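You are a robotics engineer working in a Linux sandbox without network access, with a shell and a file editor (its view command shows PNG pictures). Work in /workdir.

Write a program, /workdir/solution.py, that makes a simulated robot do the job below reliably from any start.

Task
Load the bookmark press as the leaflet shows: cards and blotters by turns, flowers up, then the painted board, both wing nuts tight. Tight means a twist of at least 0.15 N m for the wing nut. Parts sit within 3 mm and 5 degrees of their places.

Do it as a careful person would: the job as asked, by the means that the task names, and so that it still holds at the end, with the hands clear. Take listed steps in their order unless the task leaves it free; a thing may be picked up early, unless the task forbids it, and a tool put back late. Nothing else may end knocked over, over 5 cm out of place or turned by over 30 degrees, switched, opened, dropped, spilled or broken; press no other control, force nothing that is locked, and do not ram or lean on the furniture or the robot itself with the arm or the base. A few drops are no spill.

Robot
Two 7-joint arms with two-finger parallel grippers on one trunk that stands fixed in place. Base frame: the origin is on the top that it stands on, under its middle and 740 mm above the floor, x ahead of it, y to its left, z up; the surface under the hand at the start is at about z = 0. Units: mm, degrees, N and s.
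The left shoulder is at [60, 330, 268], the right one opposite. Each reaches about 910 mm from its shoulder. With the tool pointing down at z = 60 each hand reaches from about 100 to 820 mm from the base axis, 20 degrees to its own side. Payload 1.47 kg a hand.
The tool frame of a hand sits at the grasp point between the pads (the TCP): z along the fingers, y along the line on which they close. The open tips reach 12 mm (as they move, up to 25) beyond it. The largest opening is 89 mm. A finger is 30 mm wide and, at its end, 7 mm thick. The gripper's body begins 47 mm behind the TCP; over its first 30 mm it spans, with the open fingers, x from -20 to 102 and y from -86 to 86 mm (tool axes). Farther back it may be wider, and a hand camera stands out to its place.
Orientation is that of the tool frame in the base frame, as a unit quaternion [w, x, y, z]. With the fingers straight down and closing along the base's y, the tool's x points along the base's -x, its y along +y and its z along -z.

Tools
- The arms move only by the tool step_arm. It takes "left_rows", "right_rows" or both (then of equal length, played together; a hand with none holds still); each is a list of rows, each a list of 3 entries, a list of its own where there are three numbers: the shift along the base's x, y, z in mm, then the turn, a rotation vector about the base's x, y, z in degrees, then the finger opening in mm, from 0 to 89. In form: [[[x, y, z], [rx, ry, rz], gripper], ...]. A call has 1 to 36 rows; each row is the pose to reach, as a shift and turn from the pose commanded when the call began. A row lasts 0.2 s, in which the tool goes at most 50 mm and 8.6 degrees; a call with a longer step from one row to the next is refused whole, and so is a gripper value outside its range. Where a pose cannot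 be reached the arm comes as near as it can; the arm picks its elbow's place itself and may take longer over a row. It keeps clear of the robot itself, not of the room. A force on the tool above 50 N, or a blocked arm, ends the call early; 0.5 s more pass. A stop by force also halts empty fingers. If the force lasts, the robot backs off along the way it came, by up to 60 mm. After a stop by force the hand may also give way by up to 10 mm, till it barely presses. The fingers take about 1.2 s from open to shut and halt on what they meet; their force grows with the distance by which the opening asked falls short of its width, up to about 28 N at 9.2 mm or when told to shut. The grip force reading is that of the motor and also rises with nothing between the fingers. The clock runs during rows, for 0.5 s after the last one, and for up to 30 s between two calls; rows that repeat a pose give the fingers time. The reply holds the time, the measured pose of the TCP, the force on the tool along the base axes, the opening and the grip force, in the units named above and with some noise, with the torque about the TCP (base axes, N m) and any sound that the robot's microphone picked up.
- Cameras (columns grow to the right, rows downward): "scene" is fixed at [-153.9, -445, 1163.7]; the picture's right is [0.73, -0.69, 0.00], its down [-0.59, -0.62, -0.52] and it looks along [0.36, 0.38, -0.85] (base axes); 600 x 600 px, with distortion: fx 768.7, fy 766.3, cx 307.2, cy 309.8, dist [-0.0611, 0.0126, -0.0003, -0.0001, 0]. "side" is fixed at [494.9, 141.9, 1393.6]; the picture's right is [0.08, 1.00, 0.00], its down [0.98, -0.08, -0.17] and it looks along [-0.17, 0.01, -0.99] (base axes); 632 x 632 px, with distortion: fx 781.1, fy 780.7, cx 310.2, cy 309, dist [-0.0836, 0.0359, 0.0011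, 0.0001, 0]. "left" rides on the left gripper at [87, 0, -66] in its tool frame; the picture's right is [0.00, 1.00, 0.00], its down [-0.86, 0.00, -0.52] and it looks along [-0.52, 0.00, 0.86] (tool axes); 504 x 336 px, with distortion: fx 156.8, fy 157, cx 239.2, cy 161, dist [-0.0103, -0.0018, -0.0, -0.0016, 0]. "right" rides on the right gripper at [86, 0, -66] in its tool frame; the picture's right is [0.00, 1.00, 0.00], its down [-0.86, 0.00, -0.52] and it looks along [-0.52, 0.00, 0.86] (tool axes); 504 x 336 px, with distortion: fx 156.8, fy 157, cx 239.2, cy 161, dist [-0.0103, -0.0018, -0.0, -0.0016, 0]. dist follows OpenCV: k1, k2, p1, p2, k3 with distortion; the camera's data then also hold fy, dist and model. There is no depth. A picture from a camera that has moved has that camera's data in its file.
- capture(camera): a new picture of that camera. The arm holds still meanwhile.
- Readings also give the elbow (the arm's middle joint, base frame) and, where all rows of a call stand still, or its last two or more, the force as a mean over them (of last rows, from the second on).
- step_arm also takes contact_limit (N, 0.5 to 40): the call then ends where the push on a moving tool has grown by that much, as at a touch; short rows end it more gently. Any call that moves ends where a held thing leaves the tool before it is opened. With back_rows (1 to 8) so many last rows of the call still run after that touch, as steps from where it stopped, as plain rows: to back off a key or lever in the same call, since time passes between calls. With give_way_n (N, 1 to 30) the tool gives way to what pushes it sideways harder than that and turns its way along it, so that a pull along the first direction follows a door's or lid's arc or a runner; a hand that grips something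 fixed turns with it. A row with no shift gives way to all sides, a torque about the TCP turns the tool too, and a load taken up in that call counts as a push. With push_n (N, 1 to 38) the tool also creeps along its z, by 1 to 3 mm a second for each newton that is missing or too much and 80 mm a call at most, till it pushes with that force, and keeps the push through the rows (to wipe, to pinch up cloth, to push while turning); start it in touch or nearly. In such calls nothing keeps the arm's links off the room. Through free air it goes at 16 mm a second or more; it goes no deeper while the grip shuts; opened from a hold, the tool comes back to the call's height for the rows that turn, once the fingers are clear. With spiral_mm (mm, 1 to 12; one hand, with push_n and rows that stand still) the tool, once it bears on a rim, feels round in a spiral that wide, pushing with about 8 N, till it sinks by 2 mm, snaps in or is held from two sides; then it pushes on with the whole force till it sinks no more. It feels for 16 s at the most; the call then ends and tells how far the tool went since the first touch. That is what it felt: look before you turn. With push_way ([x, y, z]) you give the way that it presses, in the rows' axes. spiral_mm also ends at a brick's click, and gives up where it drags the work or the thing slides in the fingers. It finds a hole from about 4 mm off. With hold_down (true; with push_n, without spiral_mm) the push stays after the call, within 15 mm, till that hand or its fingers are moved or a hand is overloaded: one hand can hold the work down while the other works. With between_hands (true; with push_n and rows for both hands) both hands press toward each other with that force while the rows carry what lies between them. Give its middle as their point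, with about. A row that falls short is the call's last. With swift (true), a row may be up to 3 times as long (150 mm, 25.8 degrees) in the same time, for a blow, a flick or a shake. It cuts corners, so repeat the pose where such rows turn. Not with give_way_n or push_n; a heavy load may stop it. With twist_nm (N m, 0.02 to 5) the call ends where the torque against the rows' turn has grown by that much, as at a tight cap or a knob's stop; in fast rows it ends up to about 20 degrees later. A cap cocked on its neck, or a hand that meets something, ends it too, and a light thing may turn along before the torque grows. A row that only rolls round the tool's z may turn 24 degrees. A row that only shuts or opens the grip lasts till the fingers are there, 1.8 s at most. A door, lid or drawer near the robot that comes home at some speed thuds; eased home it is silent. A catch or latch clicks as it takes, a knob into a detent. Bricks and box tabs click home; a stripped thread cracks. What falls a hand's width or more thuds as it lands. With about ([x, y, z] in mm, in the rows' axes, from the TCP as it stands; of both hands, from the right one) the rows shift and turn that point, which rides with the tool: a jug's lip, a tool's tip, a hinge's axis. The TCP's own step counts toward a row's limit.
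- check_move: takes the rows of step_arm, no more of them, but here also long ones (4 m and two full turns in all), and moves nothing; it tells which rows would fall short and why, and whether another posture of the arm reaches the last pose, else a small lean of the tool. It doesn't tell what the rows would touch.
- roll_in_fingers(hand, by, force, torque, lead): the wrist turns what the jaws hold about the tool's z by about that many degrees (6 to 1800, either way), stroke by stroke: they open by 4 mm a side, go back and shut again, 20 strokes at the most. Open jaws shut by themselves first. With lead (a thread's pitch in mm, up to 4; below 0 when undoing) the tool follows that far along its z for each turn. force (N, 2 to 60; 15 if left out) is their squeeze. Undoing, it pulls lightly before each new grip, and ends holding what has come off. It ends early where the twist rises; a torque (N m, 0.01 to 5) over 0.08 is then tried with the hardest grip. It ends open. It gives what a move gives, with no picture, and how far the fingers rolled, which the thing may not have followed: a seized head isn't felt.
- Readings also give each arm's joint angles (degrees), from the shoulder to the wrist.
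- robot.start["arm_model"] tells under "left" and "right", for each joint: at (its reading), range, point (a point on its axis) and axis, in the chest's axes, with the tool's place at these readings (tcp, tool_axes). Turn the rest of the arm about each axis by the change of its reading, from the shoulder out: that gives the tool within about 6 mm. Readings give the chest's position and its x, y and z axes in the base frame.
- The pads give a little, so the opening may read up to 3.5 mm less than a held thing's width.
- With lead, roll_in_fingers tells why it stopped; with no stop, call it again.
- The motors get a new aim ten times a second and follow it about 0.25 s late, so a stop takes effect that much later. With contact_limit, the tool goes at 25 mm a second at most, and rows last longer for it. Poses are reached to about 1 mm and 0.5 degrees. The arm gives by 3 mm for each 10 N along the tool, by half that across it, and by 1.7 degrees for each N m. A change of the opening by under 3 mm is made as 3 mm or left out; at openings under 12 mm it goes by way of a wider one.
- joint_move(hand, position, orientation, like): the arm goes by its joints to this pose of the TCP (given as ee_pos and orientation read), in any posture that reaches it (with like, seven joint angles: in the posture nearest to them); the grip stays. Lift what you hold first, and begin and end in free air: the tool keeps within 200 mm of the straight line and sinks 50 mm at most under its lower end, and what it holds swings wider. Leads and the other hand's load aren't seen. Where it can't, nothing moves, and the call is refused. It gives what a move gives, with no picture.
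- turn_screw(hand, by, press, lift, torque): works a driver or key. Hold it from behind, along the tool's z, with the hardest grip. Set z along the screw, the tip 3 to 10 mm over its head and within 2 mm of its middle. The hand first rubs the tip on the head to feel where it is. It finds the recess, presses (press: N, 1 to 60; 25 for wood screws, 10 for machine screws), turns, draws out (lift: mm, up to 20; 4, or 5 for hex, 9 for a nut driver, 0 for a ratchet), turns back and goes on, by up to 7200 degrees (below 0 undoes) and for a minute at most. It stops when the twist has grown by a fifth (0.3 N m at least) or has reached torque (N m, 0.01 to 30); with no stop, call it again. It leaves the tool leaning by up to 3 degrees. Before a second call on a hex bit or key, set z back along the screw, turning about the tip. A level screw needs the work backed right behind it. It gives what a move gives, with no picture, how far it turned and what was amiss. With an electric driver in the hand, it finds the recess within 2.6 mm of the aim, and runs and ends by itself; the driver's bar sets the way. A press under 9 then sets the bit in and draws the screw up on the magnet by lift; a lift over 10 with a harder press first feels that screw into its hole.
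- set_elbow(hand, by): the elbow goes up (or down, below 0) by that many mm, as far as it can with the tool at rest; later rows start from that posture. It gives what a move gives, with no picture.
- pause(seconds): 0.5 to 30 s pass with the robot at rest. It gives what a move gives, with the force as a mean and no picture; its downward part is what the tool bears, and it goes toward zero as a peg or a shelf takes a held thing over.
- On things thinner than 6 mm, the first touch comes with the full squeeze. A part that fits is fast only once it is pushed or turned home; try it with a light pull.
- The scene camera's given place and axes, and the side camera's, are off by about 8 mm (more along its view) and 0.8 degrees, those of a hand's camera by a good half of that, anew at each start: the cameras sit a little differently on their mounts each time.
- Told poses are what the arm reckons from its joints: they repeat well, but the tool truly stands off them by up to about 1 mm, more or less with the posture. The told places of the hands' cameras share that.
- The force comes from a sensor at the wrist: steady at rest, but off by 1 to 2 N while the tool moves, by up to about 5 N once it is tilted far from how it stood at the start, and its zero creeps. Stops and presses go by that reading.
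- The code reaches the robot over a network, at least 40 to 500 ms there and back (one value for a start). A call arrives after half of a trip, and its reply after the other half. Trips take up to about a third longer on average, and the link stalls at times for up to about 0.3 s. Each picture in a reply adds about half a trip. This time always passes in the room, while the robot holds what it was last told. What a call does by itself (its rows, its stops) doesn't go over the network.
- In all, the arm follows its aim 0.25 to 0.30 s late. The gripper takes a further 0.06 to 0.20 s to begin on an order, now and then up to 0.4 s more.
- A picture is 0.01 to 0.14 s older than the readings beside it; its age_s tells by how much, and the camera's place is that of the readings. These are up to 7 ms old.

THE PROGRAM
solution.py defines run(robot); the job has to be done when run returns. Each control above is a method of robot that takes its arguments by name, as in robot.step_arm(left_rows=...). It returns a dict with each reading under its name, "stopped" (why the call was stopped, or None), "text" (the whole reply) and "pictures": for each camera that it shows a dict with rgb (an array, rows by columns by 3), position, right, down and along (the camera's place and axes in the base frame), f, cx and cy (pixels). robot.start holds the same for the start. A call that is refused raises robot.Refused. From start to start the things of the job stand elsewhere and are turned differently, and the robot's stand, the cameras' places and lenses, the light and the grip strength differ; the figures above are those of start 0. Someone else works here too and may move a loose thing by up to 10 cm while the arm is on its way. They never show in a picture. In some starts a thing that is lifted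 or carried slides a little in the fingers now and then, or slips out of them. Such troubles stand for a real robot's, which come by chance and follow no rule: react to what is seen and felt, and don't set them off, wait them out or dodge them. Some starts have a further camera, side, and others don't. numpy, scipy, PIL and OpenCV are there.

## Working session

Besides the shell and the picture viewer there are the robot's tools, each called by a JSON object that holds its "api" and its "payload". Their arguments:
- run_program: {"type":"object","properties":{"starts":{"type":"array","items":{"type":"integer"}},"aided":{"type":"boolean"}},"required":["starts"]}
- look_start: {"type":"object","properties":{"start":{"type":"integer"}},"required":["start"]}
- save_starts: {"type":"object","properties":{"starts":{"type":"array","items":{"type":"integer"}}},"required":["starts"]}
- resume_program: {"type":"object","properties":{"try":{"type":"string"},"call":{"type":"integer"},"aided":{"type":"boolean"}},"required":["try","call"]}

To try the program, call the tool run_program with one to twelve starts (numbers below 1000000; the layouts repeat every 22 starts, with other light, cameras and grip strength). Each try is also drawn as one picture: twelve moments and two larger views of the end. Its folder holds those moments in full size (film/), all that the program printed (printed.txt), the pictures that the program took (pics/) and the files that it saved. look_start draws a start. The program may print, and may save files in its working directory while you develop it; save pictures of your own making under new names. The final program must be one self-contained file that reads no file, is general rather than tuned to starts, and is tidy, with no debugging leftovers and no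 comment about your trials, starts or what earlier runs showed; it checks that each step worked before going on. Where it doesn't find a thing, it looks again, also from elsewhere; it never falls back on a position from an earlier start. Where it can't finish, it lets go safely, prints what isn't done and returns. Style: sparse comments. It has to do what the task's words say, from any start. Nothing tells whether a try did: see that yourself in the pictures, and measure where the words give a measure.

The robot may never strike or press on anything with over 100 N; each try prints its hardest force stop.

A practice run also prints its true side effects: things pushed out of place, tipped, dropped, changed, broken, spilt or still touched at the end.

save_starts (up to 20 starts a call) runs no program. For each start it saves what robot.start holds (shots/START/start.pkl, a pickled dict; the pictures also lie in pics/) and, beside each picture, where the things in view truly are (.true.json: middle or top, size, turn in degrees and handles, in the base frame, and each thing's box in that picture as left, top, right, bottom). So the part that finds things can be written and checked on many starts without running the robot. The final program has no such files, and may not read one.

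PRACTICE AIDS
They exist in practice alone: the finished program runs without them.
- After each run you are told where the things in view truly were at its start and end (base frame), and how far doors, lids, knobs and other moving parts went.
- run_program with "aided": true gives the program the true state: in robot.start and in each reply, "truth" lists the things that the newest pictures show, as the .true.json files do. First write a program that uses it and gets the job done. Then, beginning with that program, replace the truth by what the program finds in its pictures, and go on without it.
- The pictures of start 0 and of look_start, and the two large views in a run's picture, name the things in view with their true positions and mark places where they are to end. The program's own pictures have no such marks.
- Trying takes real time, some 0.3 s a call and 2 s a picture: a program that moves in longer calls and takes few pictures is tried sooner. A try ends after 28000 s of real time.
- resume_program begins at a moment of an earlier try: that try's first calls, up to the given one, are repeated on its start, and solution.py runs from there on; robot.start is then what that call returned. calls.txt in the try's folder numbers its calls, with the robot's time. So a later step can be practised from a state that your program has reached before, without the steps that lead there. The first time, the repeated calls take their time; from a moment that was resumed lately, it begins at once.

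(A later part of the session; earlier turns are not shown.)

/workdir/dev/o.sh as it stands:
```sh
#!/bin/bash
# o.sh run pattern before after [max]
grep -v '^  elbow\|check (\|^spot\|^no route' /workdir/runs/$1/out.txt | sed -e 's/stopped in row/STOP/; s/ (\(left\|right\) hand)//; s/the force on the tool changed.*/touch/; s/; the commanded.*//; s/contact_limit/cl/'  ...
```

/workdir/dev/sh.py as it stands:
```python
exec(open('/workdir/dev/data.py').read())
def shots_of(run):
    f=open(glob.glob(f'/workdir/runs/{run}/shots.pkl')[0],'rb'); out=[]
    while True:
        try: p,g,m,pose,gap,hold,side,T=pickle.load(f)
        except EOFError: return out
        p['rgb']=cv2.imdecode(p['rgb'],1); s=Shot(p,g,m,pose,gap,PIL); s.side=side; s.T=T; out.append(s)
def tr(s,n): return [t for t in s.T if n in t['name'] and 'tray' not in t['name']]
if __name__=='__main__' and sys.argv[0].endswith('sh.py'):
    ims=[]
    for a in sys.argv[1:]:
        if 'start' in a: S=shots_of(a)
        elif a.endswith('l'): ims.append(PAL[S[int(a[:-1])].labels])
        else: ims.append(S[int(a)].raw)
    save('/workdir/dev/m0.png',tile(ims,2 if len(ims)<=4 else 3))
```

{"api": "run_program", "payload": {"starts": [0,4,5,6,7,8,18,20], "aided": true}}

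```text
start 0: the program ran to its end; ended at 1038 s after 668 calls; force stops 0; side effects: none; picture: runs/021_start0/film.png
truly, at the start (base frame, mm): press base middle [313.0, 151.0, 25.0], turned -97.0 degrees; corrugated card middle [217.0, 442.0, 20.0], turned -90.0 degrees; daisy blotter middle [294.0, -108.0, 19.0], turned -90.0 degrees; corrugated card middle [303.0, 442.0, 20.0], turned -90.0 degrees; fern blotter middle [380.0, -108.0, 20.0], turned -90.0 degrees; corrugated card middle [389.0, 442.0, 20.0], turned -90.0 degrees; painted board middle [440.0, -132.0, 25.0], turned 71.0 degrees; wing nut middle [147.0, 35.0, 5.0], turned 45.0 degrees; wing nut middle [217.0, -220.0, 12.0], turned -166.0 degrees; blotter tray middle [356.0, -108.0, 9.0], turned -90.0 degrees; bookmark press leaflet middle [624.0, 150.0, 133.0], turned -90.0 degrees
truly, at the end (base frame, mm): press base middle [313.0, 151.0, 25.0], turned -97.0 degrees; corrugated card middle [215.0, 437.0, 20.0], turned -88.0 degrees; daisy blotter middle [313.0, 151.0, 19.0], turned -97.0 degrees; corrugated card middle [313.0, 150.0, 23.0], turned -97.0 degrees; fern blotter middle [338.0, -93.0, 19.0], turned -105.0 degrees; corrugated card middle [313.0, 151.0, 16.0], turned 83.0 degrees; painted board middle [399.0, -352.0, 6.0], turned 176.0 degrees; wing nut middle [147.0, 35.0, 5.0], turned 45.0 degrees; wing nut middle [217.0, -220.0, 12.0], turned -166.0 degrees; card tray middle [302.0, 439.0, 9.0], turned -89.0 degrees
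Looking again: the left hand did not arrive (stopped in row 11 (left hand): the held thing left the tool; the commanded pose is now the measured one).
Looking again: the press is not as it should be.
Looking again: the press is not as it should be.
Looking again: the press is not as it should be.
Looking again: the press is not as it should be.
Looking again: the press is not as it should be.
Looking again: the press is not as it should be.
Looking again: the press is not as it should be.
Looking again: the left hand did not arrive (stopped in row 8 (left hand): the held thing left the tool; the commanded pose is now the measured one).
Stopped: the press is not as it should be. Not done: layer 4 (fern), layer 5 (card), layer 6 (board), the first wing nut, the second wing nut.

start 4: the program ran to its end; ended at 1870 s after 1010 calls; force stops 0; side effects: none; picture: runs/021_start4/film.png
truly, at the start (base frame, mm): press base middle [406.0, 124.0, 25.0], turned 168.0 degrees; corrugated card middle [241.0, 348.0, 20.0], turned -77.0 degrees; daisy blotter middle [293.0, -130.0, 19.0], turned -90.0 degrees; corrugated card middle [324.0, 367.0, 20.0], turned -77.0 degrees; fern blotter middle [379.0, -130.0, 19.0], turned -90.0 degrees; corrugated card middle [408.0, 386.0, 20.0], turned -77.0 degrees; painted board middle [434.0, -154.0, 26.0], turned 0.0 degrees; wing nut middle [141.0, -26.0, 5.0], turned -119.0 degrees; wing nut middle [114.0, -143.0, 5.0], turned -69.0 degrees; bookmark press leaflet middle [629.0, 131.0, 133.0], turned -89.0 degrees; blotter tray middle [355.0, -130.0, 9.0], turned -90.0 degrees; card tray middle [324.0, 367.0, 9.0], turned -77.0 degrees
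truly, at the end (base frame, mm): press base middle [363.0, 108.0, 25.0], turned 176.0 degrees; corrugated card middle [362.0, 109.0, 22.0], turned -4.0 degrees; daisy blotter middle [362.0, 108.0, 19.0], turned 176.0 degrees; corrugated card middle [363.0, 108.0, 29.0], turned -4.0 degrees; fern blotter middle [362.0, 108.0, 26.0], turned 176.0 degrees; corrugated card middle [362.0, 108.0, 16.0], turned 176.0 degrees; painted board middle [362.0, 107.0, 37.0], turned -4.0 degrees; wing nut middle [445.0, 103.0, 52.0], turned -114.0 degrees; wing nut middle [281.0, 113.0, 52.0], turned 111.0 degrees; card tray middle [324.0, 367.0, 9.0], turned -77.0 degrees
Looking again: the fern is askew in the fingers.
Looking again: the fern is askew in the fingers.
Looking again: the fern is askew in the fingers.
Looking again: the right hand did not arrive (stopped in row 6 (right hand): the held thing left the tool; the commanded pose is now the measured one).
The press is loaded and both wing nuts are tight.

start 5: the program ran to its end; ended at 798 s after 568 calls; force stops 0; side effects: none; picture: runs/021_start5/film.png
truly, at the start (base frame, mm): press base middle [72.0, 130.0, 25.0], turned 1.0 degrees; corrugated card middle [210.0, 468.0, 20.0], turned -95.0 degrees; daisy blotter middle [243.0, -80.0, 19.0], turned -90.0 degrees; corrugated card middle [296.0, 461.0, 20.0], turned -95.0 degrees; fern blotter middle [329.0, -80.0, 19.0], turned -90.0 degrees; corrugated card middle [381.0, 454.0, 20.0], turned -95.0 degrees; painted board middle [416.0, -134.0, 25.0], turned 162.0 degrees; wing nut middle [200.0, 61.0, 9.0], turned -16.0 degrees; wing nut middle [37.0, -142.0, 5.0], turned -144.0 degrees; bookmark press leaflet middle [574.0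, 200.0, 133.0], turned -90.0 degrees; blotter tray middle [305.0, -80.0, 9.0], turned -90.0 degrees
truly, at the end (base frame, mm): press base middle [292.0, 176.0, 25.0], turned 1.0 degrees; corrugated card middle [212.0, 468.0, 20.0], turned 85.0 degrees; daisy blotter middle [243.0, -80.0, 19.0], turned -90.0 degrees; corrugated card middle [296.0, 461.0, 20.0], turned -95.0 degrees; fern blotter middle [329.0, -80.0, 19.0], turned -90.0 degrees; corrugated card middle [381.0, 454.0, 20.0], turned -95.0 degrees; painted board middle [476.0, -294.0, 6.0], turned -169.0 degrees; wing nut middle [200.0, 61.0, 9.0], turned -16.0 degrees; wing nut middle [37.0, -142.0, 5.0], turned -144.0 degrees; card tray middle [296.0, 461.0, 9.0], turned -95.0 degrees
Looking again: the press is not as it should be.
Looking again: the press is not as it should be.
Looking again: the press is not as it should be.
Looking again: the press is not as it should be.
Looking again: the press is not as it should be.
Looking again: the card does not go over the bolts.
Looking again: the press is not as it should be.
Stopped: the press is not as it should be. Not done: layer 1 (card), layer 2 (daisy), layer 3 (card), layer 4 (fern), layer 5 (card), layer 6 (board), the first wing nut, the second wing nut.

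start 6: the program ran to its end; ended at 1122 s after 755 calls; force stops 0; side effects: none; picture: runs/021_start6/film.png
truly, at the start (base frame, mm): press base middle [121.0, 191.0, 25.0], turned 21.0 degrees; corrugated card middle [242.0, 451.0, 20.0], turned -87.0 degrees; daisy blotter middle [293.0, -130.0, 19.0], turned -90.0 degrees; corrugated card middle [327.0, 455.0, 20.0], turned -87.0 degrees; fern blotter middle [379.0, -131.0, 25.0], turned -90.0 degrees; corrugated card middle [413.0, 459.0, 20.0], turned -87.0 degrees; painted board middle [450.0, -189.0, 24.0], turned -122.0 degrees; wing nut middle [131.0, -95.0, 5.0], turned 78.0 degrees; wing nut middle [63.0, -100.0, 5.0], turned 176.0 degrees; bookmark press leaflet middle [628.0, 168.0, 133.0], turned -91.0 degrees; blotter tray middle [355.0, -130.0, 9.0], turned -90.0 degrees; card tray middle [327.0, 455.0, 9.0], turned -87.0 degrees
truly, at the end (base frame, mm): press base middle [235.0, 141.0, 25.0], turned 29.0 degrees; corrugated card middle [234.0, 141.0, 29.0], turned -151.0 degrees; daisy blotter middle [235.0, 140.0, 19.0], turned -151.0 degrees; corrugated card middle [235.0, 141.0, 22.0], turned -151.0 degrees; fern blotter middle [234.0, 141.0, 26.0], turned -151.0 degrees; corrugated card middle [234.0, 140.0, 16.0], turned -151.0 degrees; painted board middle [234.0, 141.0, 37.0], turned 29.0 degrees; wing nut middle [163.0, 101.0, 52.0], turned 112.0 degrees; wing nut middle [306.0, 180.0, 52.0], turned 110.0 degrees; card tray middle [327.0, 455.0, 9.0], turned -87.0 degrees
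Looking again: the fern is askew in the fingers.
The press is loaded and both wing nuts are tight.

start 7: the program ran to its end; ended at 1106 s after 851 calls; force stops 1, the hardest at 50 N; side effects: none; picture: runs/021_start7/film.png
truly, at the start (base frame, mm): press base middle [292.0, 150.0, 25.0], turned -17.0 degrees; corrugated card middle [130.0, 530.0, 20.0], turned -91.0 degrees; daisy blotter middle [219.0, -72.0, 19.0], turned -94.0 degrees; corrugated card middle [216.0, 529.0, 20.0], turned -91.0 degrees; fern blotter middle [305.0, -78.0, 19.0], turned -94.0 degrees; corrugated card middle [302.0, 528.0, 20.0], turned -91.0 degrees; painted board middle [337.0, -56.0, 26.0], turned 13.0 degrees; wing nut middle [137.0, 151.0, 5.0], turned -65.0 degrees; wing nut middle [152.0, -96.0, 11.0], turned -74.0 degrees; bookmark press leaflet middle [567.0, 166.0, 133.0], turned -88.0 degrees; blotter tray middle [281.0, -77.0, 9.0], turned -94.0 degrees
truly, at the end (base frame, mm): press base middle [292.0, 151.0, 25.0], turned -17.0 degrees; corrugated card middle [293.0, 151.0, 23.0], turned 162.0 degrees; daisy blotter middle [291.0, 151.0, 19.0], turned 162.0 degrees; corrugated card middle [216.0, 529.0, 20.0], turned -91.0 degrees; fern blotter middle [293.0, -15.0, 18.0], turned 66.0 degrees; corrugated card middle [292.0, 151.0, 16.0], turned 163.0 degrees; painted board middle [357.0, -316.0, 6.0], turned -2.0 degrees; wing nut middle [137.0, 151.0, 5.0], turned -65.0 degrees; wing nut middle [172.0, -107.0, 12.0], turned -71.0 degrees; card tray middle [216.0, 529.0, 9.0], turned -91.0 degrees
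Looking again: the right hand did not arrive (stopped in row 8 (right hand): the held thing left the tool; the commanded pose is now the measured one).
Looking again: the fern is askew in the fingers.
Looking again: the fern is askew in the fingers.
Looking again: the fern is askew in the fingers.
Looking again: the fern does not stay in the fingers.
Looking again: the fern does not stay in the fingers.
Looking again: the fern does not stay in the fingers.
Stopped: the fern is askew in the fingers. Not done: layer 4 (fern), layer 5 (card), layer 6 (board), the first wing nut, the second wing nut.

start 8: the program ran to its end; ended at 1408 s after 986 calls; force stops 4, the hardest at 66 N; side effects: press nut2 is still touched; picture: runs/021_start8/film.png
truly, at the start (base frame, mm): press base middle [231.0, 222.0, 25.0], turned 94.0 degrees; corrugated card middle [231.0, 544.0, 20.0], turned -102.0 degrees; daisy blotter middle [293.0, -80.0, 19.0], turned -90.0 degrees; corrugated card middle [315.0, 526.0, 20.0], turned -102.0 degrees; fern blotter middle [379.0, -80.0, 19.0], turned -90.0 degrees; corrugated card middle [399.0, 508.0, 20.0], turned -102.0 degrees; painted board middle [467.0, -106.0, 24.0], turned 81.0 degrees; wing nut middle [186.0, 31.0, 8.0], turned 33.0 degrees; wing nut middle [169.0, -71.0, 5.0], turned 103.0 degrees; bookmark press leaflet middle [624.0, 200.0, 133.0], turned -90.0 degrees; blotter tray middle [355.0, -80.0, 9.0], turned -90.0 degrees
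truly, at the end (base frame, mm): press base middle [447.0, -470.0, 255.0], turned 36.0 degrees; corrugated card middle [447.0, -470.0, 258.0], turned 36.0 degrees; daisy blotter middle [446.0, -471.0, 248.0], turned -143.0 degrees; corrugated card middle [447.0, -470.0, 252.0], turned 37.0 degrees; fern blotter middle [447.0, -471.0, 255.0], turned -144.0 degrees; corrugated card middle [446.0, -471.0, 245.0], turned 37.0 degrees; painted board middle [447.0, -470.0, 266.0], turned -144.0 degrees; wing nut middle [514.0, -420.0, 275.0], turned -32.0 degrees; wing nut middle [383.0, -517.0, 294.0], turned -30.0 degrees; card tray middle [315.0, 526.0, 9.0], turned -102.0 degrees
Looking again: the base does not stay in the fingers.
Looking again: the left hand did not arrive (out of reach).
Looking again: the right hand did not arrive (out of reach).
Looking again: the right hand did not arrive (out of reach).
Looking again: the right hand did not arrive (out of reach).
Looking again: the right hand did not arrive (stopped in row 3 (right hand): the force on the tool passed its limit at 61 N (the readings are from after the stop); the commanded pose is now the measured one).
Looking again: the right hand did not arrive (out of reach).
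Looking again: the right hand did not arrive (stopped in row 3 (right hand): the force on the tool passed its limit at 57 N (the readings are from after the stop); the commanded pose is now the measured one).
Looking again: the right hand did not arrive (out of reach).
Stopped: the right hand did not arrive (stopped in row 3 (right hand): the force on the tool passed its limit at 66 N (the readings are from after the stop); the commanded pose is now the measured one). Not done: the second wing nut.
Could not clear a hand: the right hand did not arrive (out of reach).

start 18: the program ran to its end; ended at 619 s after 462 calls; force stops 0; side effects: none; picture: runs/021_start18/film.png
truly, at the start (base frame, mm): press base middle [349.0, -154.0, 25.0], turned 91.0 degrees; corrugated card middle [186.0, 107.0, 20.0], turned -84.0 degrees; daisy blotter middle [271.0, -471.0, 19.0], turned -89.0 degrees; corrugated card middle [272.0, 117.0, 20.0], turned -84.0 degrees; fern blotter middle [357.0, -470.0, 24.0], turned -89.0 degrees; corrugated card middle [357.0, 127.0, 20.0], turned -84.0 degrees; painted board middle [412.0, -542.0, 24.0], turned 84.0 degrees; wing nut middle [211.0, -443.0, 11.0], turned -77.0 degrees; wing nut middle [218.0, -620.0, 9.0], turned -57.0 degrees; bookmark press leaflet middle [618.0, -201.0, 133.0], turned -93.0 degrees; card tray middle [272.0, 117.0, 9.0], turned -84.0 degrees
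truly, at the end (base frame, mm): press base middle [349.0, -154.0, 25.0], turned 91.0 degrees; corrugated card middle [186.0, 107.0, 20.0], turned -84.0 degrees; daisy blotter middle [336.0, -200.0, 19.0], turned 55.0 degrees; corrugated card middle [272.0, 117.0, 20.0], turned -84.0 degrees; fern blotter middle [357.0, -469.0, 19.0], turned -89.0 degrees; corrugated card middle [349.0, -154.0, 16.0], turned -89.0 degrees; painted board middle [113.0, -583.0, 6.0], turned 99.0 degrees; wing nut middle [211.0, -443.0, 11.0], turned -77.0 degrees; wing nut middle [218.0, -620.0, 9.0], turned -57.0 degrees; blotter tray middle [333.0, -470.0, 9.0], turned -89.0 degrees
Looking again: the right hand did not arrive (stopped in row 12 (right hand): the held thing left the tool; the commanded pose is now the measured one).
Looking again: the daisy slipped out.
Looking again: the daisy is not where it was.
Looking again: the daisy is not where it was.
Looking again: the daisy is not where it was.
Looking again: the daisy is not where it was.
Looking again: the daisy is not where it was.
Stopped: the daisy is not where it was. Not done: layer 2 (daisy), layer 3 (card), layer 4 (fern), layer 5 (card), layer 6 (board), the first wing nut, the second wing nut.

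start 20: the program ran to its end; ended at 1234 s after 891 calls; force stops 0; side effects: none; picture: runs/021_start20/film.png
truly, at the start (base frame, mm): press base middle [289.0, 62.0, 25.0], turned 15.0 degrees; corrugated card middle [223.0, 298.0, 20.0], turned -87.0 degrees; daisy blotter middle [293.0, -230.0, 19.0], turned -90.0 degrees; corrugated card middle [309.0, 302.0, 20.0], turned -87.0 degrees; fern blotter middle [379.0, -230.0, 19.0], turned -90.0 degrees; corrugated card middle [395.0, 305.0, 20.0], turned -87.0 degrees; painted board middle [427.0, -243.0, 26.0], turned 77.0 degrees; wing nut middle [35.0, -84.0, 5.0], turned -103.0 degrees; wing nut middle [123.0, -255.0, 5.0], turned 8.0 degrees; bookmark press leaflet middle [627.0, 62.0, 133.0], turned -91.0 degrees; blotter tray middle [355.0, -230.0, 9.0], turned -90.0 degrees
truly, at the end (base frame, mm): press base middle [289.0, 62.0, 25.0], turned 13.0 degrees; corrugated card middle [290.0, 63.0, 22.0], turned 12.0 degrees; daisy blotter middle [289.0, 63.0, 19.0], turned -168.0 degrees; corrugated card middle [288.0, 63.0, 29.0], turned 13.0 degrees; fern blotter middle [288.0, 63.0, 26.0], turned -167.0 degrees; corrugated card middle [289.0, 62.0, 16.0], turned -168.0 degrees; painted board middle [289.0, 62.0, 37.0], turned -167.0 degrees; wing nut middle [209.0, 44.0, 52.0], turned 108.0 degrees; wing nut middle [369.0, 81.0, 52.0], turned 164.0 degrees; blotter tray middle [355.0, -230.0, 9.0], turned -90.0 degrees; card tray middle [309.0, 302.0, 9.0], turned -87.0 degrees
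Looking again: the right hand did not arrive (out of reach).
Looking again: the right hand did not arrive (out of reach).
Looking again: the right hand did not arrive (stopped in row 1 (right hand): the arm was blocked (hand on the robot's body); the commanded pose is now the measured one).
The press is loaded and both wing nuts are tight.
```

```bash
cd /workdir; sed -i "s/grep -v 'check (/grep -v '^  elbow\\\\|check (/" dev/o.sh; dev/o.sh 021_start0 'left the tool$' 9 0 2; dev/o.sh 021_start0 'TROUBLE the press is not' 9 0; grep -h 'raised' -B1 runs/021_start0/out.txt | head -8; grep -c raised runs/021*/out.txt
```

```text
  l 309.2 [328.5 453.5 110.3 -88.06 -0.33 0.16] 88.9 [0.3, 0.3, -0.1] -0.01    #41
fit card 2 [302.29 441.87 21.33 89.79 0.02 -0.06] 0.87 1.0 1.0
sheet [302.29 441.87 21.33 89.79 0.02 -0.06] ('T', [303.0, 442.0, 20.0], -90.0, 0)
  l 311.6 [302.6 445.8 79. -90.41 -0.08 0.41] 74.1 [0.7, 0.3, -0.3] -0.01    #42
fit card 1 [302.36 442.46 21.57 89.85 0.03 -0.06] 0.84 1.0 1.0
  l 313.3 [301.9 445.7 56.2 -90.32 -0.08 0.41] 74.1 [0.1, 0.1, -0.1] -0.01   
  l 315.3 [302.6 446. 33.5 -90.32 -0.08 0.41] 74.1 [0.4, 0.2, 0.0] -0.01 {'cl': 4}  
  l 317.3 [302.7 445.9 33.7 -90.32 0.32 -0. ] 55.9 [0.3, 0.1, 0.3] -0.02   
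  l 318.7 [302.4 445.3 59.3 -90.32 0.32 -0. ] 55.9 [0.5, 0.1, -0.1] -0.01   
  l 321.9 [ 339.6 365. 126.8 -140.59 0.44 -0.21] 50.9 [0.1, 0.0, 0.1] -0.02  STOP 11: the held thing left the tool
TROUBLE the left hand did not arrive (STOP 11: the held thing left the tool
threaded 0 [ 0.5 0.17 -6.95 0.08 -0.29 -0.03] ('T', [313.0, 151.0, 16.0], 83.0, 0) ('T', [313.0, 151.0, 25.0], -97.0, 0)
  l 424.5 [313.6 155.4 44. -96.81 0.16 -0.01] 55.9 [0.4, 0.3, 0.2] 0.0 {'cl': 5}  
  l 425.9 [313.5 155.6 43.8 -96.81 0.16 -0.01] 74.1 [0.5, 0.2, 0.2] -0.01   
  l 427.1 [313.6 155.7 74.2 -96.81 0.09 0.08] 74.1 [0.4, 0.1, -0.1] -0.01   
  l 428.5 [313.8 155.5 74.4 -96.81 0.09 0.08] 88.9 [0.2, 0.1, -0.1] -0.02   
  l 430.1 [327.3 140.4 129.9 -96.81 0.17 0.15] 88.9 [0.4, 0.5, -0.1] -0.01    #59
fit card 1 [313.84 150.19 34.67 83.29 0.59 -0.07] 0.5 0.96 1.0
fit card 1 [313.84 150.19 34.67 83.29 0.59 -0.07] 0.5 0.96 1.0
fit daisy 1 [312.44 151.24 20.5 83.23 0. 0. ] 0.0 0.0 0.0
TROUBLE the press is not as it should be
  elbow [-19.2 -44. 40.3 147. 3.6 71.7 93.8] [ 49.95 132.52 37.06]
  raised [ 8.4 -34.3 17.4 146.7 -13.1 73.2 110.2] [336.4 272.5 235. -96.73 23.12 -0.14]
--
  elbow [-45.9 -39. 24. 151.8 -6.6 56.8 72.4] [-27.55 -66.75 11.53]
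  raised [-37.9 -37.1 16.9 151.5 -12.4 57.7 77.1] [ 333.2 -500.2 232.3 85.21 21.78 -0.01]
--
  elbow [-21.9 -36.1 41.6 140.9 6.1 72.4 102. ] [ 42.97 -114.74 26.72]
  raised [ 4.8 -28. 19.4 141.1 -7.8 72.4 115.2] [ 356.6 -246.8 234.3 89.08 17.74 -0.14]
runs/021_start0/out.txt:53
runs/021_start18/out.txt:33
runs/021_start20/out.txt:39
runs/021_start4/out.txt:36
runs/021_start5/out.txt:52
runs/021_start6/out.txt:28
runs/021_start7/out.txt:41
runs/021_start8/out.txt:65
```

```bash
cd /workdir && dev/o.sh 021_start5 'TROUBLE the press is not' 12 0; grep '^press' runs/021_start5/out.txt | cut -c1-200 | head -8; dev/o.sh 021_start4 'TROUBLE the fern is askew' 12 0
```

```text
  r 244.5 [ 480.9 -292.9 25. -168.52 -0.22 -0.14] 73.4 [0.7, -0.2, 0.2] -0.02   
  r 245.6 [ 479.7 -293.2 55.2 -168.52 -0.1 -0.13] 73.4 [0.5, -0.6, 0.0] -0.01   
  r 246.8 [ 480.5 -293.8 55.1 -168.52 -0.09 -0.24] 88.4 [0.4, -0.6, 0.1] -0.01   
  r 249.3 [ 371.6 -152.4 200.1 -159.76 20.37 0.6 ] 88.4 [0.1, 1.2, 0.3] -0.07    #32
STEP layer 1 (card) real 244
  r 252.8 [ 384.9 -515.3 330.6 149.87 -0.14 -0.08] 88.4 [0.6, -0.2, 0.1] -0.01   
reset right [-145.8 34.6 132.4 119. -24.6 86.4 24.1]
  l 259.5 [ 279.9 199.3 129.2 -179.31 0.23 0.12] 88.7 [0.3, 0.2, 0.0] -0.02    #33
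fit card 1 [ 292.22 175.51 11.85 -179.65 0.13 0. ] 0.92 1.0 1.0
fit card 1 [292.22 175.51 11.85 0.35 -0.13 -0. ] 0.92 1.0 1.0
fit base 1 [ 292.22 175.48 11.54 -179.65 0.08 -0. ] 0.92 1.0 1.0
fit base 1 [292.21 175.48 11.53 0.35 -0.08 0. ] 0.92 1.0 1.0
TROUBLE the press is not as it should be
press left 0 [ 71.2 130.07 14. 0.14 0. 0. ] [ 3.66 -1.91 -4.96 0.66 0.15 -0.15] ('T', [72.0, 130.0, 25.0], 1.0, 0)
press strain 1.3955316157608362
press left 0 [ 292.42 175.74 14. -179.47 0. 0. ] [ 4.96 -0.22 -4.9 0.28 -0.2 0.28] ('T', [292.0, 176.0, 25.0], 1.0, 0)
press right 0 [ 292.51 176.04 14. -179.27 0. 0. ] [ 3.5 -3.14 3.53 0.15 0.43 -0.24] ('T', [292.0, 176.0, 25.0], 1.0, 0)
press left 0 [ 292.37 175.88 14. -179.55 0. 0. ]  ('T', [292.0, 176.0, 25.0], 1.0, 0)
press left 0 [ 292.28 175.9 14. -179.59 0. 0. ]  ('T', [292.0, 176.0, 25.0], 1.0, 0)
press left 0 [ 292.28 175.86 14. -179.61 0. 0. ]  ('T', [292.0, 176.0, 25.0], 1.0, 0)
press left 0 [ 292.19 175.97 14. -179.61 0. 0. ]  ('T', [292.0, 176.0, 25.0], 1.0, 0)
  r 453.7 [ 379.1 -126.4 79.4 -90. -0. -0.16] 74.1 [-0.8, -0.3, -0.5] 0.01    #58
fit fern 1 [ 378.7 -130.44 20.38 89.89 -0.1 0.43] 0.8 1.0 1.0
  r 455.9 [ 378.6 -126.4 56. -90. 0.16 0. ] 74.1 [-0.5, -0.2, -0.1] -0.01   
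  r 458.1 [ 378.8 -126.5 34.2 -90. 0.16 0. ] 74.1 [-0.1, -0.3, 0.0] 0.0 {'cl': 4}  
  r 460.4 [ 378.8 -126.5 34.4 -90. 0.08 0.08] 56.0 [-0.1, -0.3, -0.1] -0.01   
  r 461.9 [ 378.3 -126.4 59.4 -90. 0.16 0. ] 56.0 [-0.5, -0.3, -0.3] -0.01   
  r 467.2 [369. 103.3 91.8 167.71 0.11 -0.01] 56.0 [-0.3, -0.1, 0.3] 0.0    #59
fit fern 1 [365.04 104.18 77.58 167.75 -0.23 -0.02] 1.0 1.0 0.22
fit fern 1 [365.04 104.18 77.57 167.75 -0.23 -0.01] 1.0 1.0 0.22
fit fern 1 [365.04 104.17 77.58 167.75 -0.23 -0.02] 1.0 1.0 0.22
fit fern 1 [365.04 104.18 77.58 167.75 -0.22 -0.02] 1.0 1.0 0.22
fit fern 1 [365.04 104.18 77.57 167.75 -0.23 -0.02] 1.0 1.0 0.22
TROUBLE the fern is askew in the fingers
```

```bash
cd /workdir && python dev/sh.py 021_start0 59 021_start5 33 021_start4 59 021_start0 59l 021_start5 33l 021_start4 59l; dev/o.sh 021_start5 'does not go over' 14 0;  dev/o.sh 021_start5 'threaded 0' 9 0
```

```text
threaded 6 [ 0.33 1.71 -1.73 -1.05 -0.34 -0.11] ('T', [292.0, 175.0, 53.0], 0.0, 0) ('T', [292.0, 176.0, 25.0], 1.0, 0)
  l 636.9 [288.6 175.8 76.2 -0.57 0.92 -0.12] 56.1 [0.0, -0.2, -0.2] -0.02   
  l 637.8 [288.2 174.7 76.1 0.35 1.26 0.23] 56.1 [0.2, -0.1, -0.2] -0.02   
  l 640.3 [289. 174.4 66.1 0.46 1.26 0.23] 56.1 [0.2, 0.0, 0.6] 0.0 {'cl': 3} STOP 9: touch #100
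fit card 1 [292.46 175.3 53.7 0.21 -0.04 0.17] 1.0 1.0 1.0
held [ 3.74 0.82 -12.32 -0.24 -1.3 -0.06]
threaded 7 [ 0.31 0.05 -1.3 -0.11 -0.04 0.17] ('T', [292.0, 174.0, 53.0], 1.0, 0) ('T', [292.0, 176.0, 25.0], 1.0, 0)
  l 641.7 [288.4 174.4 76.8 0.46 1.26 0.23] 56.1 [0.2, 0.0, -0.1] -0.02   
  l 642.6 [288.5 173.4 76.5 0.92 0.92 -0.11] 56.1 [0.2, 0.0, -0.2] -0.02   
  l 645.1 [288.8 174. 65.8 0.92 1.03 -0.11] 56.1 [0.0, -0.2, 0.3] -0.01 {'cl': 3} STOP 9: touch #101
fit card 1 [292.29 175.34 53.67 0.7 -0.18 -0.16] 1.0 1.0 1.0
held [ 3.73 1.3 -12.06 -0.22 -1.21 -0.05]
threaded 8 [ 0.13 0.09 -1.33 0.38 -0.18 -0.16] ('T', [292.0, 174.0, 53.0], 1.0, 0) ('T', [292.0, 176.0, 25.0], 1.0, 0)
  l 646.6 [288.3 173.9 75.8 0.92 0.92 -0.11] 56.1 [0.1, 0.1, -0.5] -0.02   
TROUBLE the card does not go over the bolts
  l 595.5 [210.4 471.6 58.7 -95.19 0.08 -0.08] 56.1 [0.0, -0.5, -0.1] -0.02   
  l 600.5 [288.2 175.1 92.9 0.23 -0.11 -0.11] 56.1 [0.1, -0.1, -0.2] -0.02   
  raised [-24. -49. 63.9 161.9 52.6 58.6 175.2] [288.3 175.1 93. 0.23 -0.11 -0.11] #92
fit card 1 [292.17 176.55 80.03 -0.04 -0.42 -0.19] 0.91 1.0 1.0
held [ 3.85 1.46 -12.98 -0.27 -0.31 -0.08]
  l 603.0 [288.8 173.3 76.6 0.57 0.34 0.23] 56.1 [0.1, -0.3, -0.3] -0.02   
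  l 605.6 [289.4 173.5 66.1 0.69 0.23 0.23] 56.1 [0.1, 0.0, 0.7] 0.0 {'cl': 3} STOP 10: touch #93
fit card 1 [293.33 174.5 53.53 0.5 -0.09 0.18] 1.0 1.0 1.0
held [ 3.99 0.91 -12.56 -0.19 -0.32 -0.05]
threaded 0 [ 1.17 -0.74 -1.47 0.17 -0.09 0.18] ('T', [293.0, 173.0, 53.0], 1.0, 0) ('T', [292.0, 176.0, 25.0], 1.0, 0)
```

View /workdir/dev/m0.png

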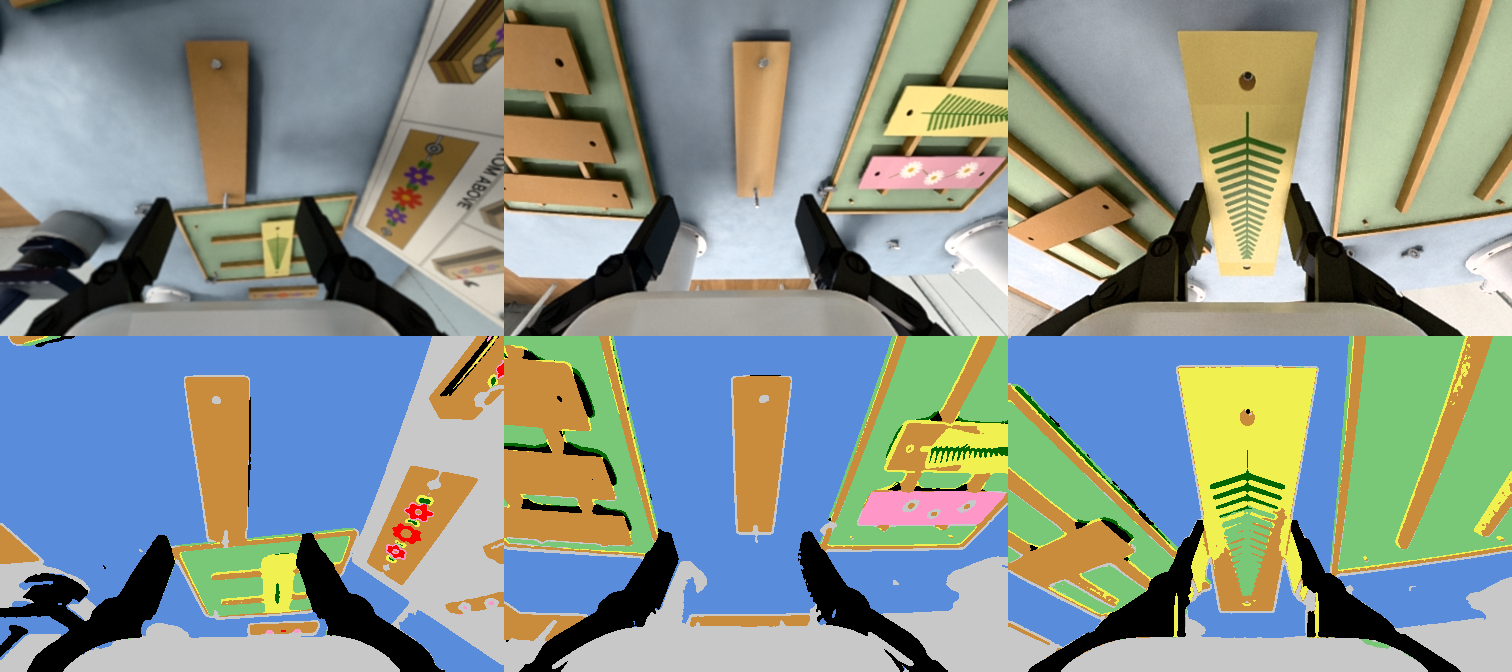

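```bash
cd /workdir && dev/o.sh 021_start5 'threaded 0' 32 0 | head -20; dev/o.sh 021_start5 '^press left 0 \[ 292.42' 16 0 | cut -c1-120; for s in 0 4 5 6 7 8 18 20; do echo -n "$s: "; grep '^threaded' runs/021_start$s/out.txt | awk '{printf "%s ",$2}'; echo; grep -B2 '^held' runs/021_start$s/out.txt | grep '^held' | tr -d '[]' | awk '{printf "%.1f/%.1f ",$3,$5}'; echo; done
```

```text
fit card 2 [ 292.23 176.09 14.11 -179.59 -0. 0.05] 0.8 0.96 1.0
fit card 2 [292.23 176.09 14.11 0.41 0. -0.05] 0.8 0.96 1.0
fit base 2 [ 292.26 175.87 13.64 -179.6 0.02 0.06] 0.82 0.96 1.0
bolts 48 48
press left 0 [ 292.26 175.87 14. -179.6 0. 0. ]  ('T', [292.0, 176.0, 25.0], 1.0, 0)
survey True {'card': [[380.0, 452.0, 84.0], [296.0, 460.0, 84.0], [212.0, 468.0, 84.0]], 'daisy': [[244.0, -80.0, 92.0]], 'fern': [[328.0, -80.0, 92.0]], 'board': [[472.0, -292.0, 12.0]]}
  l 573.9 [305.1 151.9 130.8 0.34 0.11 0.11] 88.7 [0.1, 0.1, 0.0] -0.02   
  raised [ 59.5 -26.9 -24.4 157.8 -14.6 48.1 -131.9] [304.8 152.2 130.4 0.57 0.11 0.12] #88
fit card 1 [ 292.16 175.21 12.77 -179.67 -0.02 0.01] 0.94 1.0 1.0
fit card 1 [292.16 175.21 12.77 0.33 0.02 -0.01] 0.94 1.0 1.0
fit base 1 [ 292.15 175.24 12.45 -179.68 0.03 0.01] 0.92 1.0 1.0
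bolts 6 6
press left 0 [ 292.15 175.24 14. -179.68 0. 0. ]  ('T', [292.0, 176.0, 25.0], 1.0, 0)
  l 580.8 [329.4 321. 146.9 146.9 0.25 0.04] 88.7 [0.1, -0.3, 0.0] -0.02   
  l 585.4 [227.8 455.4 130. -96. -0.24 0.09] 88.7 [0.3, 0.0, -0.2] -0.01    #89
  l 587.1 [177.1 506.2 109.6 -96. -0.41 -0.06] 88.7 [0.0, -0.2, -0.1] -0.02    #90
fit card 2 [210.71 467.86 20.89 84.68 -0.16 0.41] 0.86 1.0 1.0
sheet [210.71 467.86 20.89 84.68 -0.16 0.41] ('T', [210.0, 468.0, 20.0], -95.0, 0)
  l 589.1 [211.2 471.6 79. -95.19 0.16 -0.01] 74.1 [0.0, -0.2, -0.2] -0.01    #91
fit card 1 [211. 467.8 20.86 84.71 -0.14 0.41] 0.84 1.0 1.0
  r 131.1 [ 295.7 176.6 26.8 -179.31 0.23 -0.11] 56.1 [0.0, -0.2, 0.3] -0.01 {'cl': 3} STOP 9: touch
  r 132.5 [ 296.1 176.3 26.8 -179.31 0.23 -0.11] 73.4 [-0.1, -0.1, 0.4] -0.01   
  r 133.6 [ 296.8 176. 56.7 -179.31 0.23 -0.23] 73.4 [0.3, -0.2, 0.0] -0.01   
  r 138.4 [ 384.9 -515.8 329.8 150.2 -0.28 -0.16] 73.4 [-0.1, -0.3, -0.1] -0.01   
reset right [ 2.1 -22.8 -26. 120. -9.6 81.1 9.2]
  l 143.7 [ 246.3 188.6 105.1 -139.98 20.26 -0.1 ] 88.7 [0.3, 0.5, 0.0] -0.02   
  raised [ 40.7 -39.9 14.8 173.5 -14.6 47.1 102.1] [ 246.1 187.8 104.9 -140.12 20.11 -0.06] #17
  l 150.4 [276.7 186.9 105.5 100.14 -0.23 -0.1 ] 88.7 [0.3, 0.3, -0.5] -0.01    #18
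  l 154.3 [279.7 176. 105.4 -0. 0.11 -0.23] 88.7 [0.2, 0.0, -0.3] 0.0   
  raised [ 54.9 -31.4 -22.9 165.9 -16.4 44.6 -132.8] [279.9 176.4 105.2 0.34 0.12 -0.23] #19
  l 160.5 [318.5 170.7 105. 139.87 -0.36 0.01] 88.7 [0.1, -0.1, -0.3] -0.01   
  l 165.0 [357.1 165.6 104.9 -80.18 -0.28 0.38] 88.7 [-0.1, -0.1, -0.6] -0.02    #20
  l 169.5 [310.6 155.8 105.2 159.85 -0.02 -0.11] 88.7 [0.4, 0.2, -0.5] 0.0    #21
  l 174.3 [308.3 131.5 105.4 39.77 -0.22 -0.08] 88.7 [0.3, 0.1, -0.5] -0.01    #22
fit base 6 [ 292.42 175.74 14.08 -179.47 0.02 0.04] 0.87 0.98 1.0
bolts 119 119
press left 0 [ 292.42 175.74 14. -179.47 0. 0. ] [ 4.96 -0.22 -4.9 0.28 -0.2 0.28] ('T', [292.0, 176.0, 25.0], 1.0, 0)
0: 0 0 1 0 
0.4/0.1 0.5/0.2 -0.2/0.1 -0.3/0.2 -0.4/0.2 -0.2/0.2 -0.3/0.1 
4: 0 0 0 1 0 0 0 
0.6/-0.1 0.5/-0.1 -0.1/0.1 0.0/0.0 0.2/-0.2 -0.2/-0.1 -0.1/-0.1 -0.4/-0.1 -0.2/-0.1 0.6/-0.3 0.7/-0.3 0.1/-0.1 -0.2/-0.1 
5: 0 1 2 3 4 5 6 7 8 
1.5/-0.3 0.9/-0.2 1.1/-0.2 1.3/-0.1 1.1/-0.2 1.2/-0.2 1.4/-0.2 1.2/-0.2 0.8/-0.2 1.3/-0.2 
6: 0 0 1 2 0 0 0 0 
0.3/-0.1 0.7/-0.1 0.6/-0.1 0.4/0.1 0.7/0.0 0.5/0.0 0.1/-0.1 0.5/-0.1 0.7/0.1 0.4/-0.0 0.5/-0.1 0.2/-0.1 0.8/-0.0 0.7/0.0 
7: 0 0 1 0 
0.3/0.0 0.3/0.1 0.2/-0.0 0.0/0.1 0.6/0.0 0.5/0.0 0.4/-0.0 
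8: 0 0 0 1 0 0 1 0 
-0.1/0.1 -0.3/0.0 0.0/0.1 -0.4/0.1 0.3/0.2 -0.2/0.1 -0.2/0.1 -0.0/-0.1 -0.2/-0.0 -0.1/-0.0 -0.2/0.1 -0.2/0.1 -0.1/0.2 -0.3/0.3 
18: 0 
-0.2/0.1 0.1/-0.0 
20: 0 0 0 0 0 0 
0.5/-0.3 0.5/-0.2 0.3/-0.1 0.2/-0.1 0.5/-0.2 0.3/-0.3 0.0/-0.2 -0.0/-0.1 0.4/-0.5 0.5/-0.5 -0.3/-0.1 0.3/-0.1 
```

```bash
cd /workdir && dev/o.sh 021_start8 'base does not stay' 12 0 | cut -c1-150; dev/o.sh 021_start8 'did not arrive' 3 0 3 | cut -c1-150; dev/o.sh 021_start8 'STEP the second' 0 400 | grep -v '^fit\|raised' | grep -A22 -m1 'on bolt' | cut -c1-170
```

```text
  l 138.4 [249.7 234.6 130.3 94.46 0.16 0.01] 88.8 [0.0, -0.5, 0.5] 0.0    #23
  l 139.8 [200. 234.1 149.6 94.3 0.01 -0.16] 88.8 [-0.1, -0.5, 0.5] -0.01   
  raised [ 20.1 -71.3 15. 175.7 14.7 75.5 -64.4] [200. 234. 149.6 94.46 -0.01 0.16] #24
fit base 2 [231.91 222.53 12.37 94.52 -0.25 -0.14] 0.93 1.0 1.0
sheet [231.91 222.53 12.37 94.52 -0.25 -0.14] ('T', [232.0, 222.0, 25.0], 94.0, 0)
  l 142.6 [231.9 219.1 67.7 94.46 -0.08 -0.08] 73.6 [0.1, -0.2, 0.8] 0.01    #25
fit base 1 [231.69 222.49 12.21 94.52 -0.01 -0. ] 0.94 1.0 1.0
  l 143.8 [232.2 218.6 43.8 94.46 -0.07 -0.25] 73.6 [0.1, -0.4, 0.2] 0.0   
  l 144.9 [232.4 218.5 40.4 94.46 0.01 -0.32] 73.6 [0.1, -0.1, 0.6] 0.0 {'cl': 4}  ['left hand out of reach, approached as far as the arm can']
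  l 146.3 [232.4 218.5 40.4 94.46 0.01 -0.32] 50.8 [0.0, -0.1, 0.3] 0.0   
  l 147.7 [232.4 218.5 40.4 94.46 0.01 -0.32] 73.6 [0.1, -0.2, 0.3] 0.0   
  l 148.9 [232. 218.8 70.1 94.46 0.01 -0.32] 73.6 [0.2, -0.2, 0.3] -0.01   
TROUBLE the base does not stay in the fingers
  l 234.4 [231.2 227.3 67.6 -85.54 0.16 0.01] 73.6 [0.1, 0.5, 0.7] 0.0    #41
fit base 1 [231.78 223.09 11.57 94.49 0.06 -0. ] 0.92 1.0 1.0
  l 235.7 [231.9 227. 58.8 -85.54 0.07 0.25] 73.6 [-0.1, 0.3, 0.6] 0.0   ['left hand out of reach, approached as far as the arm can']
TROUBLE the left hand did not arrive (out of reach)
--
on bolt [ 0.18 -0.33 -2.1 -0.02 0.09 0.33] ('T', [280.0, 137.0, 58.0], 150.0, 0) ('T', [281.0, 219.0, 25.0], 89.0, 0)
  r 1388.4 [ 279.1 137.5 82.5 -152.12 -0.22 -0.06] 2.8 [-0.7, -3.0, 3.2] 0.05 {'push_n': 5, 'twist_nm': 0.08}  ['right hand out of reach, approached a
  r 1389.8 [ 279.1 137.2 86.6 -152.12 0.08 0.14] 3.2 [0.0, -1.1, -1.9] 0.02   
TROUBLE the right hand did not arrive (out of reach)
  r 1392.8 [ 160.9 90.9 82. -134.97 0.28 -0.38] 2.8 [-0.8, -4.9, 21.9] 0.02   
TROUBLE the right hand did not arrive (out of reach)
on bolt [ 0.18 -0.33 -2.1 -0.02 0.09 0.33] ('T', [280.0, 137.0, 58.0], 150.0, 0) ('T', [281.0, 219.0, 25.0], 89.0, 0)
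  r 1388.4 [ 279.1 137.5 82.5 -152.12 -0.22 -0.06] 2.8 [-0.7, -3.0, 3.2] 0.05 {'push_n': 5, 'twist_nm': 0.08}  ['right hand out of reach, approached as far as the arm can
  r 1389.8 [ 279.1 137.2 86.6 -152.12 0.08 0.14] 3.2 [0.0, -1.1, -1.9] 0.02   
TROUBLE the right hand did not arrive (out of reach)
  r 1392.8 [ 160.9 90.9 82. -134.97 0.28 -0.38] 2.8 [-0.8, -4.9, 21.9] 0.02   
TROUBLE the right hand did not arrive (out of reach)
  r 1394.2 [ 159.5 90.3 81.6 -134.97 0.03 -0.36] 2.8 [-6.4, -9.4, 47.5] 0.06   
TROUBLE the right hand did not arrive (out of reach)
  r 1396.0 [ 159. 89. 82. -134.97 -0.23 -0.34] 2.8 [-0.5, -1.8, 0.5] 0.04  STOP 3: the force on the tool passed its limit at 61 N (the readings are from 
TROUBLE the right hand did not arrive (STOP 3: the force on the tool passed its limit at 61 N (the readings are from after the stop)
  r 1397.4 [ 160.4 91.7 81.9 -134.97 0.19 -0.17] 2.8 [-2.6, -4.5, 23.1] 0.04   
TROUBLE the right hand did not arrive (out of reach)
  r 1399.1 [ 159.5 89.5 82. -134.97 -0.02 -0.26] 2.8 [-0.5, -1.9, 0.2] 0.04  STOP 3: the force on the tool passed its limit at 57 N (the readings are from 
TROUBLE the right hand did not arrive (STOP 3: the force on the tool passed its limit at 57 N (the readings are from after the stop)
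  r 1400.5 [ 161. 91.6 81.9 -135.08 0.11 -0.57] 2.8 [-2.2, -3.4, 24.3] 0.03   
TROUBLE the right hand did not arrive (out of reach)
  r 1402.2 [ 158.7 89. 82.2 -135.08 -0.17 -0.19] 2.8 [-0.1, -1.6, -0.2] 0.05  STOP 3: the force on the tool passed its limit at 66 N (the readings are from 
TROUBLE the right hand did not arrive (STOP 3: the force on the tool passed its limit at 66 N (the readings are from after the stop)
  r 1403.6 [ 160.7 92.1 81.9 -135.08 -0.1 -0.66] 2.8 [-2.8, -2.5, 24.4] 0.03   
  r 1407.8 [ 384.4 -516.9 317.8 150.2 -0.38 0.81] 3.6 [-0.2, -0.4, -2.4] 0.04   
reset right [ 29.3 29.9 -86.7 92.5 -151. -86.2 150.8]
```

```bash
cd /workdir && dev/o.sh 021_start20 'TROUBLE' 4 0 3 | cut -c1-150; dev/o.sh 021_start18 'daisy slipped' 10 0 | cut -c1-150;  dev/o.sh 021_start18 'daisy is not where' 14 0 | cut -c1-150
```

```text
  r 704.0 [ 128.7 -257.8 35.8 38.66 45.47 10.07] 34.8 [-0.8, 0.6, -0.1] 0.12 {'cl': 3}  
  r 705.8 [ 128.5 -258. 30.5 38.76 45.27 10.18] 34.8 [-1.0, 0.5, 0.6] 0.13 {'cl': 3}  
  r 707.9 [ 128.6 -257.7 30.6 38.62 45.3 10.12] 11.5 [-1.3, 0.8, 0.6] 0.17  STOP 1: the held thing left the tool
  r 708.7 [ 128.7 -257.7 30.7 38.62 45.3 10.12] 11.5 [-1.3, 0.9, 0.7] 0.19   ['right hand out of reach, approached as far as the arm can']
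TROUBLE the right hand did not arrive (out of reach)
  r 710.1 [ 128.7 -257.7 30.6 38.62 45.3 10.12] 46.2 [-1.0, 0.7, 0.4] 0.14   
  r 710.9 [ 128.7 -257.7 30.6 38.62 45.3 10.12] 46.2 [-1.2, 0.7, 0.1] 0.15   ['right hand out of reach, approached as far as the arm can']
TROUBLE the right hand did not arrive (out of reach)
--
  r 810.8 [ 138.2 -259.9 72.5 44.79 44.8 9.75] 34.4 [2.5, 0.7, 0.4] 0.2   
  r 811.9 [ 138. -259.3 55.3 44.73 45.02 9.82] 34.4 [2.0, 2.5, 2.1] 0.13   
  r 812.9 [ 138. -259.1 53.4 44.74 44.88 9.9 ] 34.4 [1.2, 2.3, -0.8] 0.18 {'cl': 3} STOP 2: touch
  r 813.6 [ 138.1 -259. 53.3 44.78 44.98 9.96] 34.4 [0.3, 1.1, -0.4] 0.15  STOP 1: the arm was blocked (hand on the robot's body)
TROUBLE the right hand did not arrive (STOP 1: the arm was blocked (hand on the robot's body)
  r 220.0 [ 271.4 -474.7 80.2 91.13 -0.24 -0.08] 73.6 [0.1, 0.0, -0.2] 0.01    #34
fit daisy 1 [ 271.26 -471.66 20.71 90.97 -0.18 -1.43] 1.0 1.0 0.94
  r 222.2 [ 272.7 -474.5 57.2 91.13 -0.24 -0.08] 73.6 [0.3, 0.0, -0.2] -0.01   
  r 224.1 [ 272.6 -474.7 34.8 91.13 -0.24 -0.08] 73.6 [0.3, 0.0, 0.1] 0.01 {'cl': 4}  
  r 226.1 [ 272.6 -474.7 34.8 90.97 -0.08 -0.08] 56.0 [0.2, 0.3, 0.3] 0.01   
  r 227.3 [ 271.9 -474.2 59.6 90.97 -0.24 -0.08] 56.0 [0.2, 0.2, -0.2] -0.01   
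  r 231.4 [ 349.8 -325.7 121.4 172.89 0.11 -0.01] 56.0 [0.1, 0.1, 0.1] 0.01   
  r 234.2 [ 349.7 -176.8 107.4 -104.7 0.09 0.07] 58.4 [0.2, 0.2, 0.1] 0.03  STOP 12: the held thing left the tool
TROUBLE the right hand did not arrive (STOP 12: the held thing left the tool
  r 236.9 [ 270.6 -467. 60.1 -89.19 0.23 1.38] 50.4 [0.1, 0.0, 0.0] 0.0   
TROUBLE the daisy slipped out
  l 281.4 [ 330.1 599.6 330.5 -134.87 -0.21 -0.09] 88.8 [-0.2, -0.3, 0.2] 0.01   
reset left [ 29.8 -39.8 -53.2 116.9 -30.8 89.9 29.3]
  r 287.4 [ 262.4 -154.2 130.8 179.54 0.12 0.11] 88.4 [0.1, -0.2, -0.3] 0.01   
  raised [ 23.5 -35.1 18.8 163.8 13.7 50.7 30.7] [ 262.5 -154.2 130.6 179.54 0. 0.23] #43
  r 292.4 [ 339. -139.9 110.3 -79.77 -0.07 -0.09] 88.4 [0.2, -0.1, -0.1] 0.0    #44
fit daisy 2 [ 352.08 -153.27 18.85 87.53 -0.01 0. ] 0.05 0.41 0.74
fit daisy 2 [ 335.38 -199.23 20.4 54.85 0.1 -0.01] 0.99 1.0 0.93
bolts 31 0
fit card 2 [ 348.61 -153.72 17.29 90.18 -0.06 0.01] 0.56 0.57 0.32
survey False {'daisy': [[271.0, -467.0, -89.0]], 'card': [[272.0, 116.0, 96.0], [188.0, 108.0, 96.0]], 'fern': [[360.0, -468.0, 92.0]], 'board': [[128
  r 299.0 [ 344.1 -310.1 146.9 178.28 0.34 -0.12] 88.4 [0.2, -0.3, -0.2] 0.01   
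  r 302.6 [ 268.9 -455.4 149.4 90.97 -0.08 -0.08] 88.4 [0.4, 0.1, -0.2] 0.01    #45
  r 304.2 [ 339.3 -460.6 109.7 110.68 0.1 0.35] 88.4 [0.1, 0.0, -0.3] 0.01    #46
fit daisy 2 [ 270.6 -467. 25. -89.19 0. 0. ] 0.0 0.0 0.0
TROUBLE the daisy is not where it was
```

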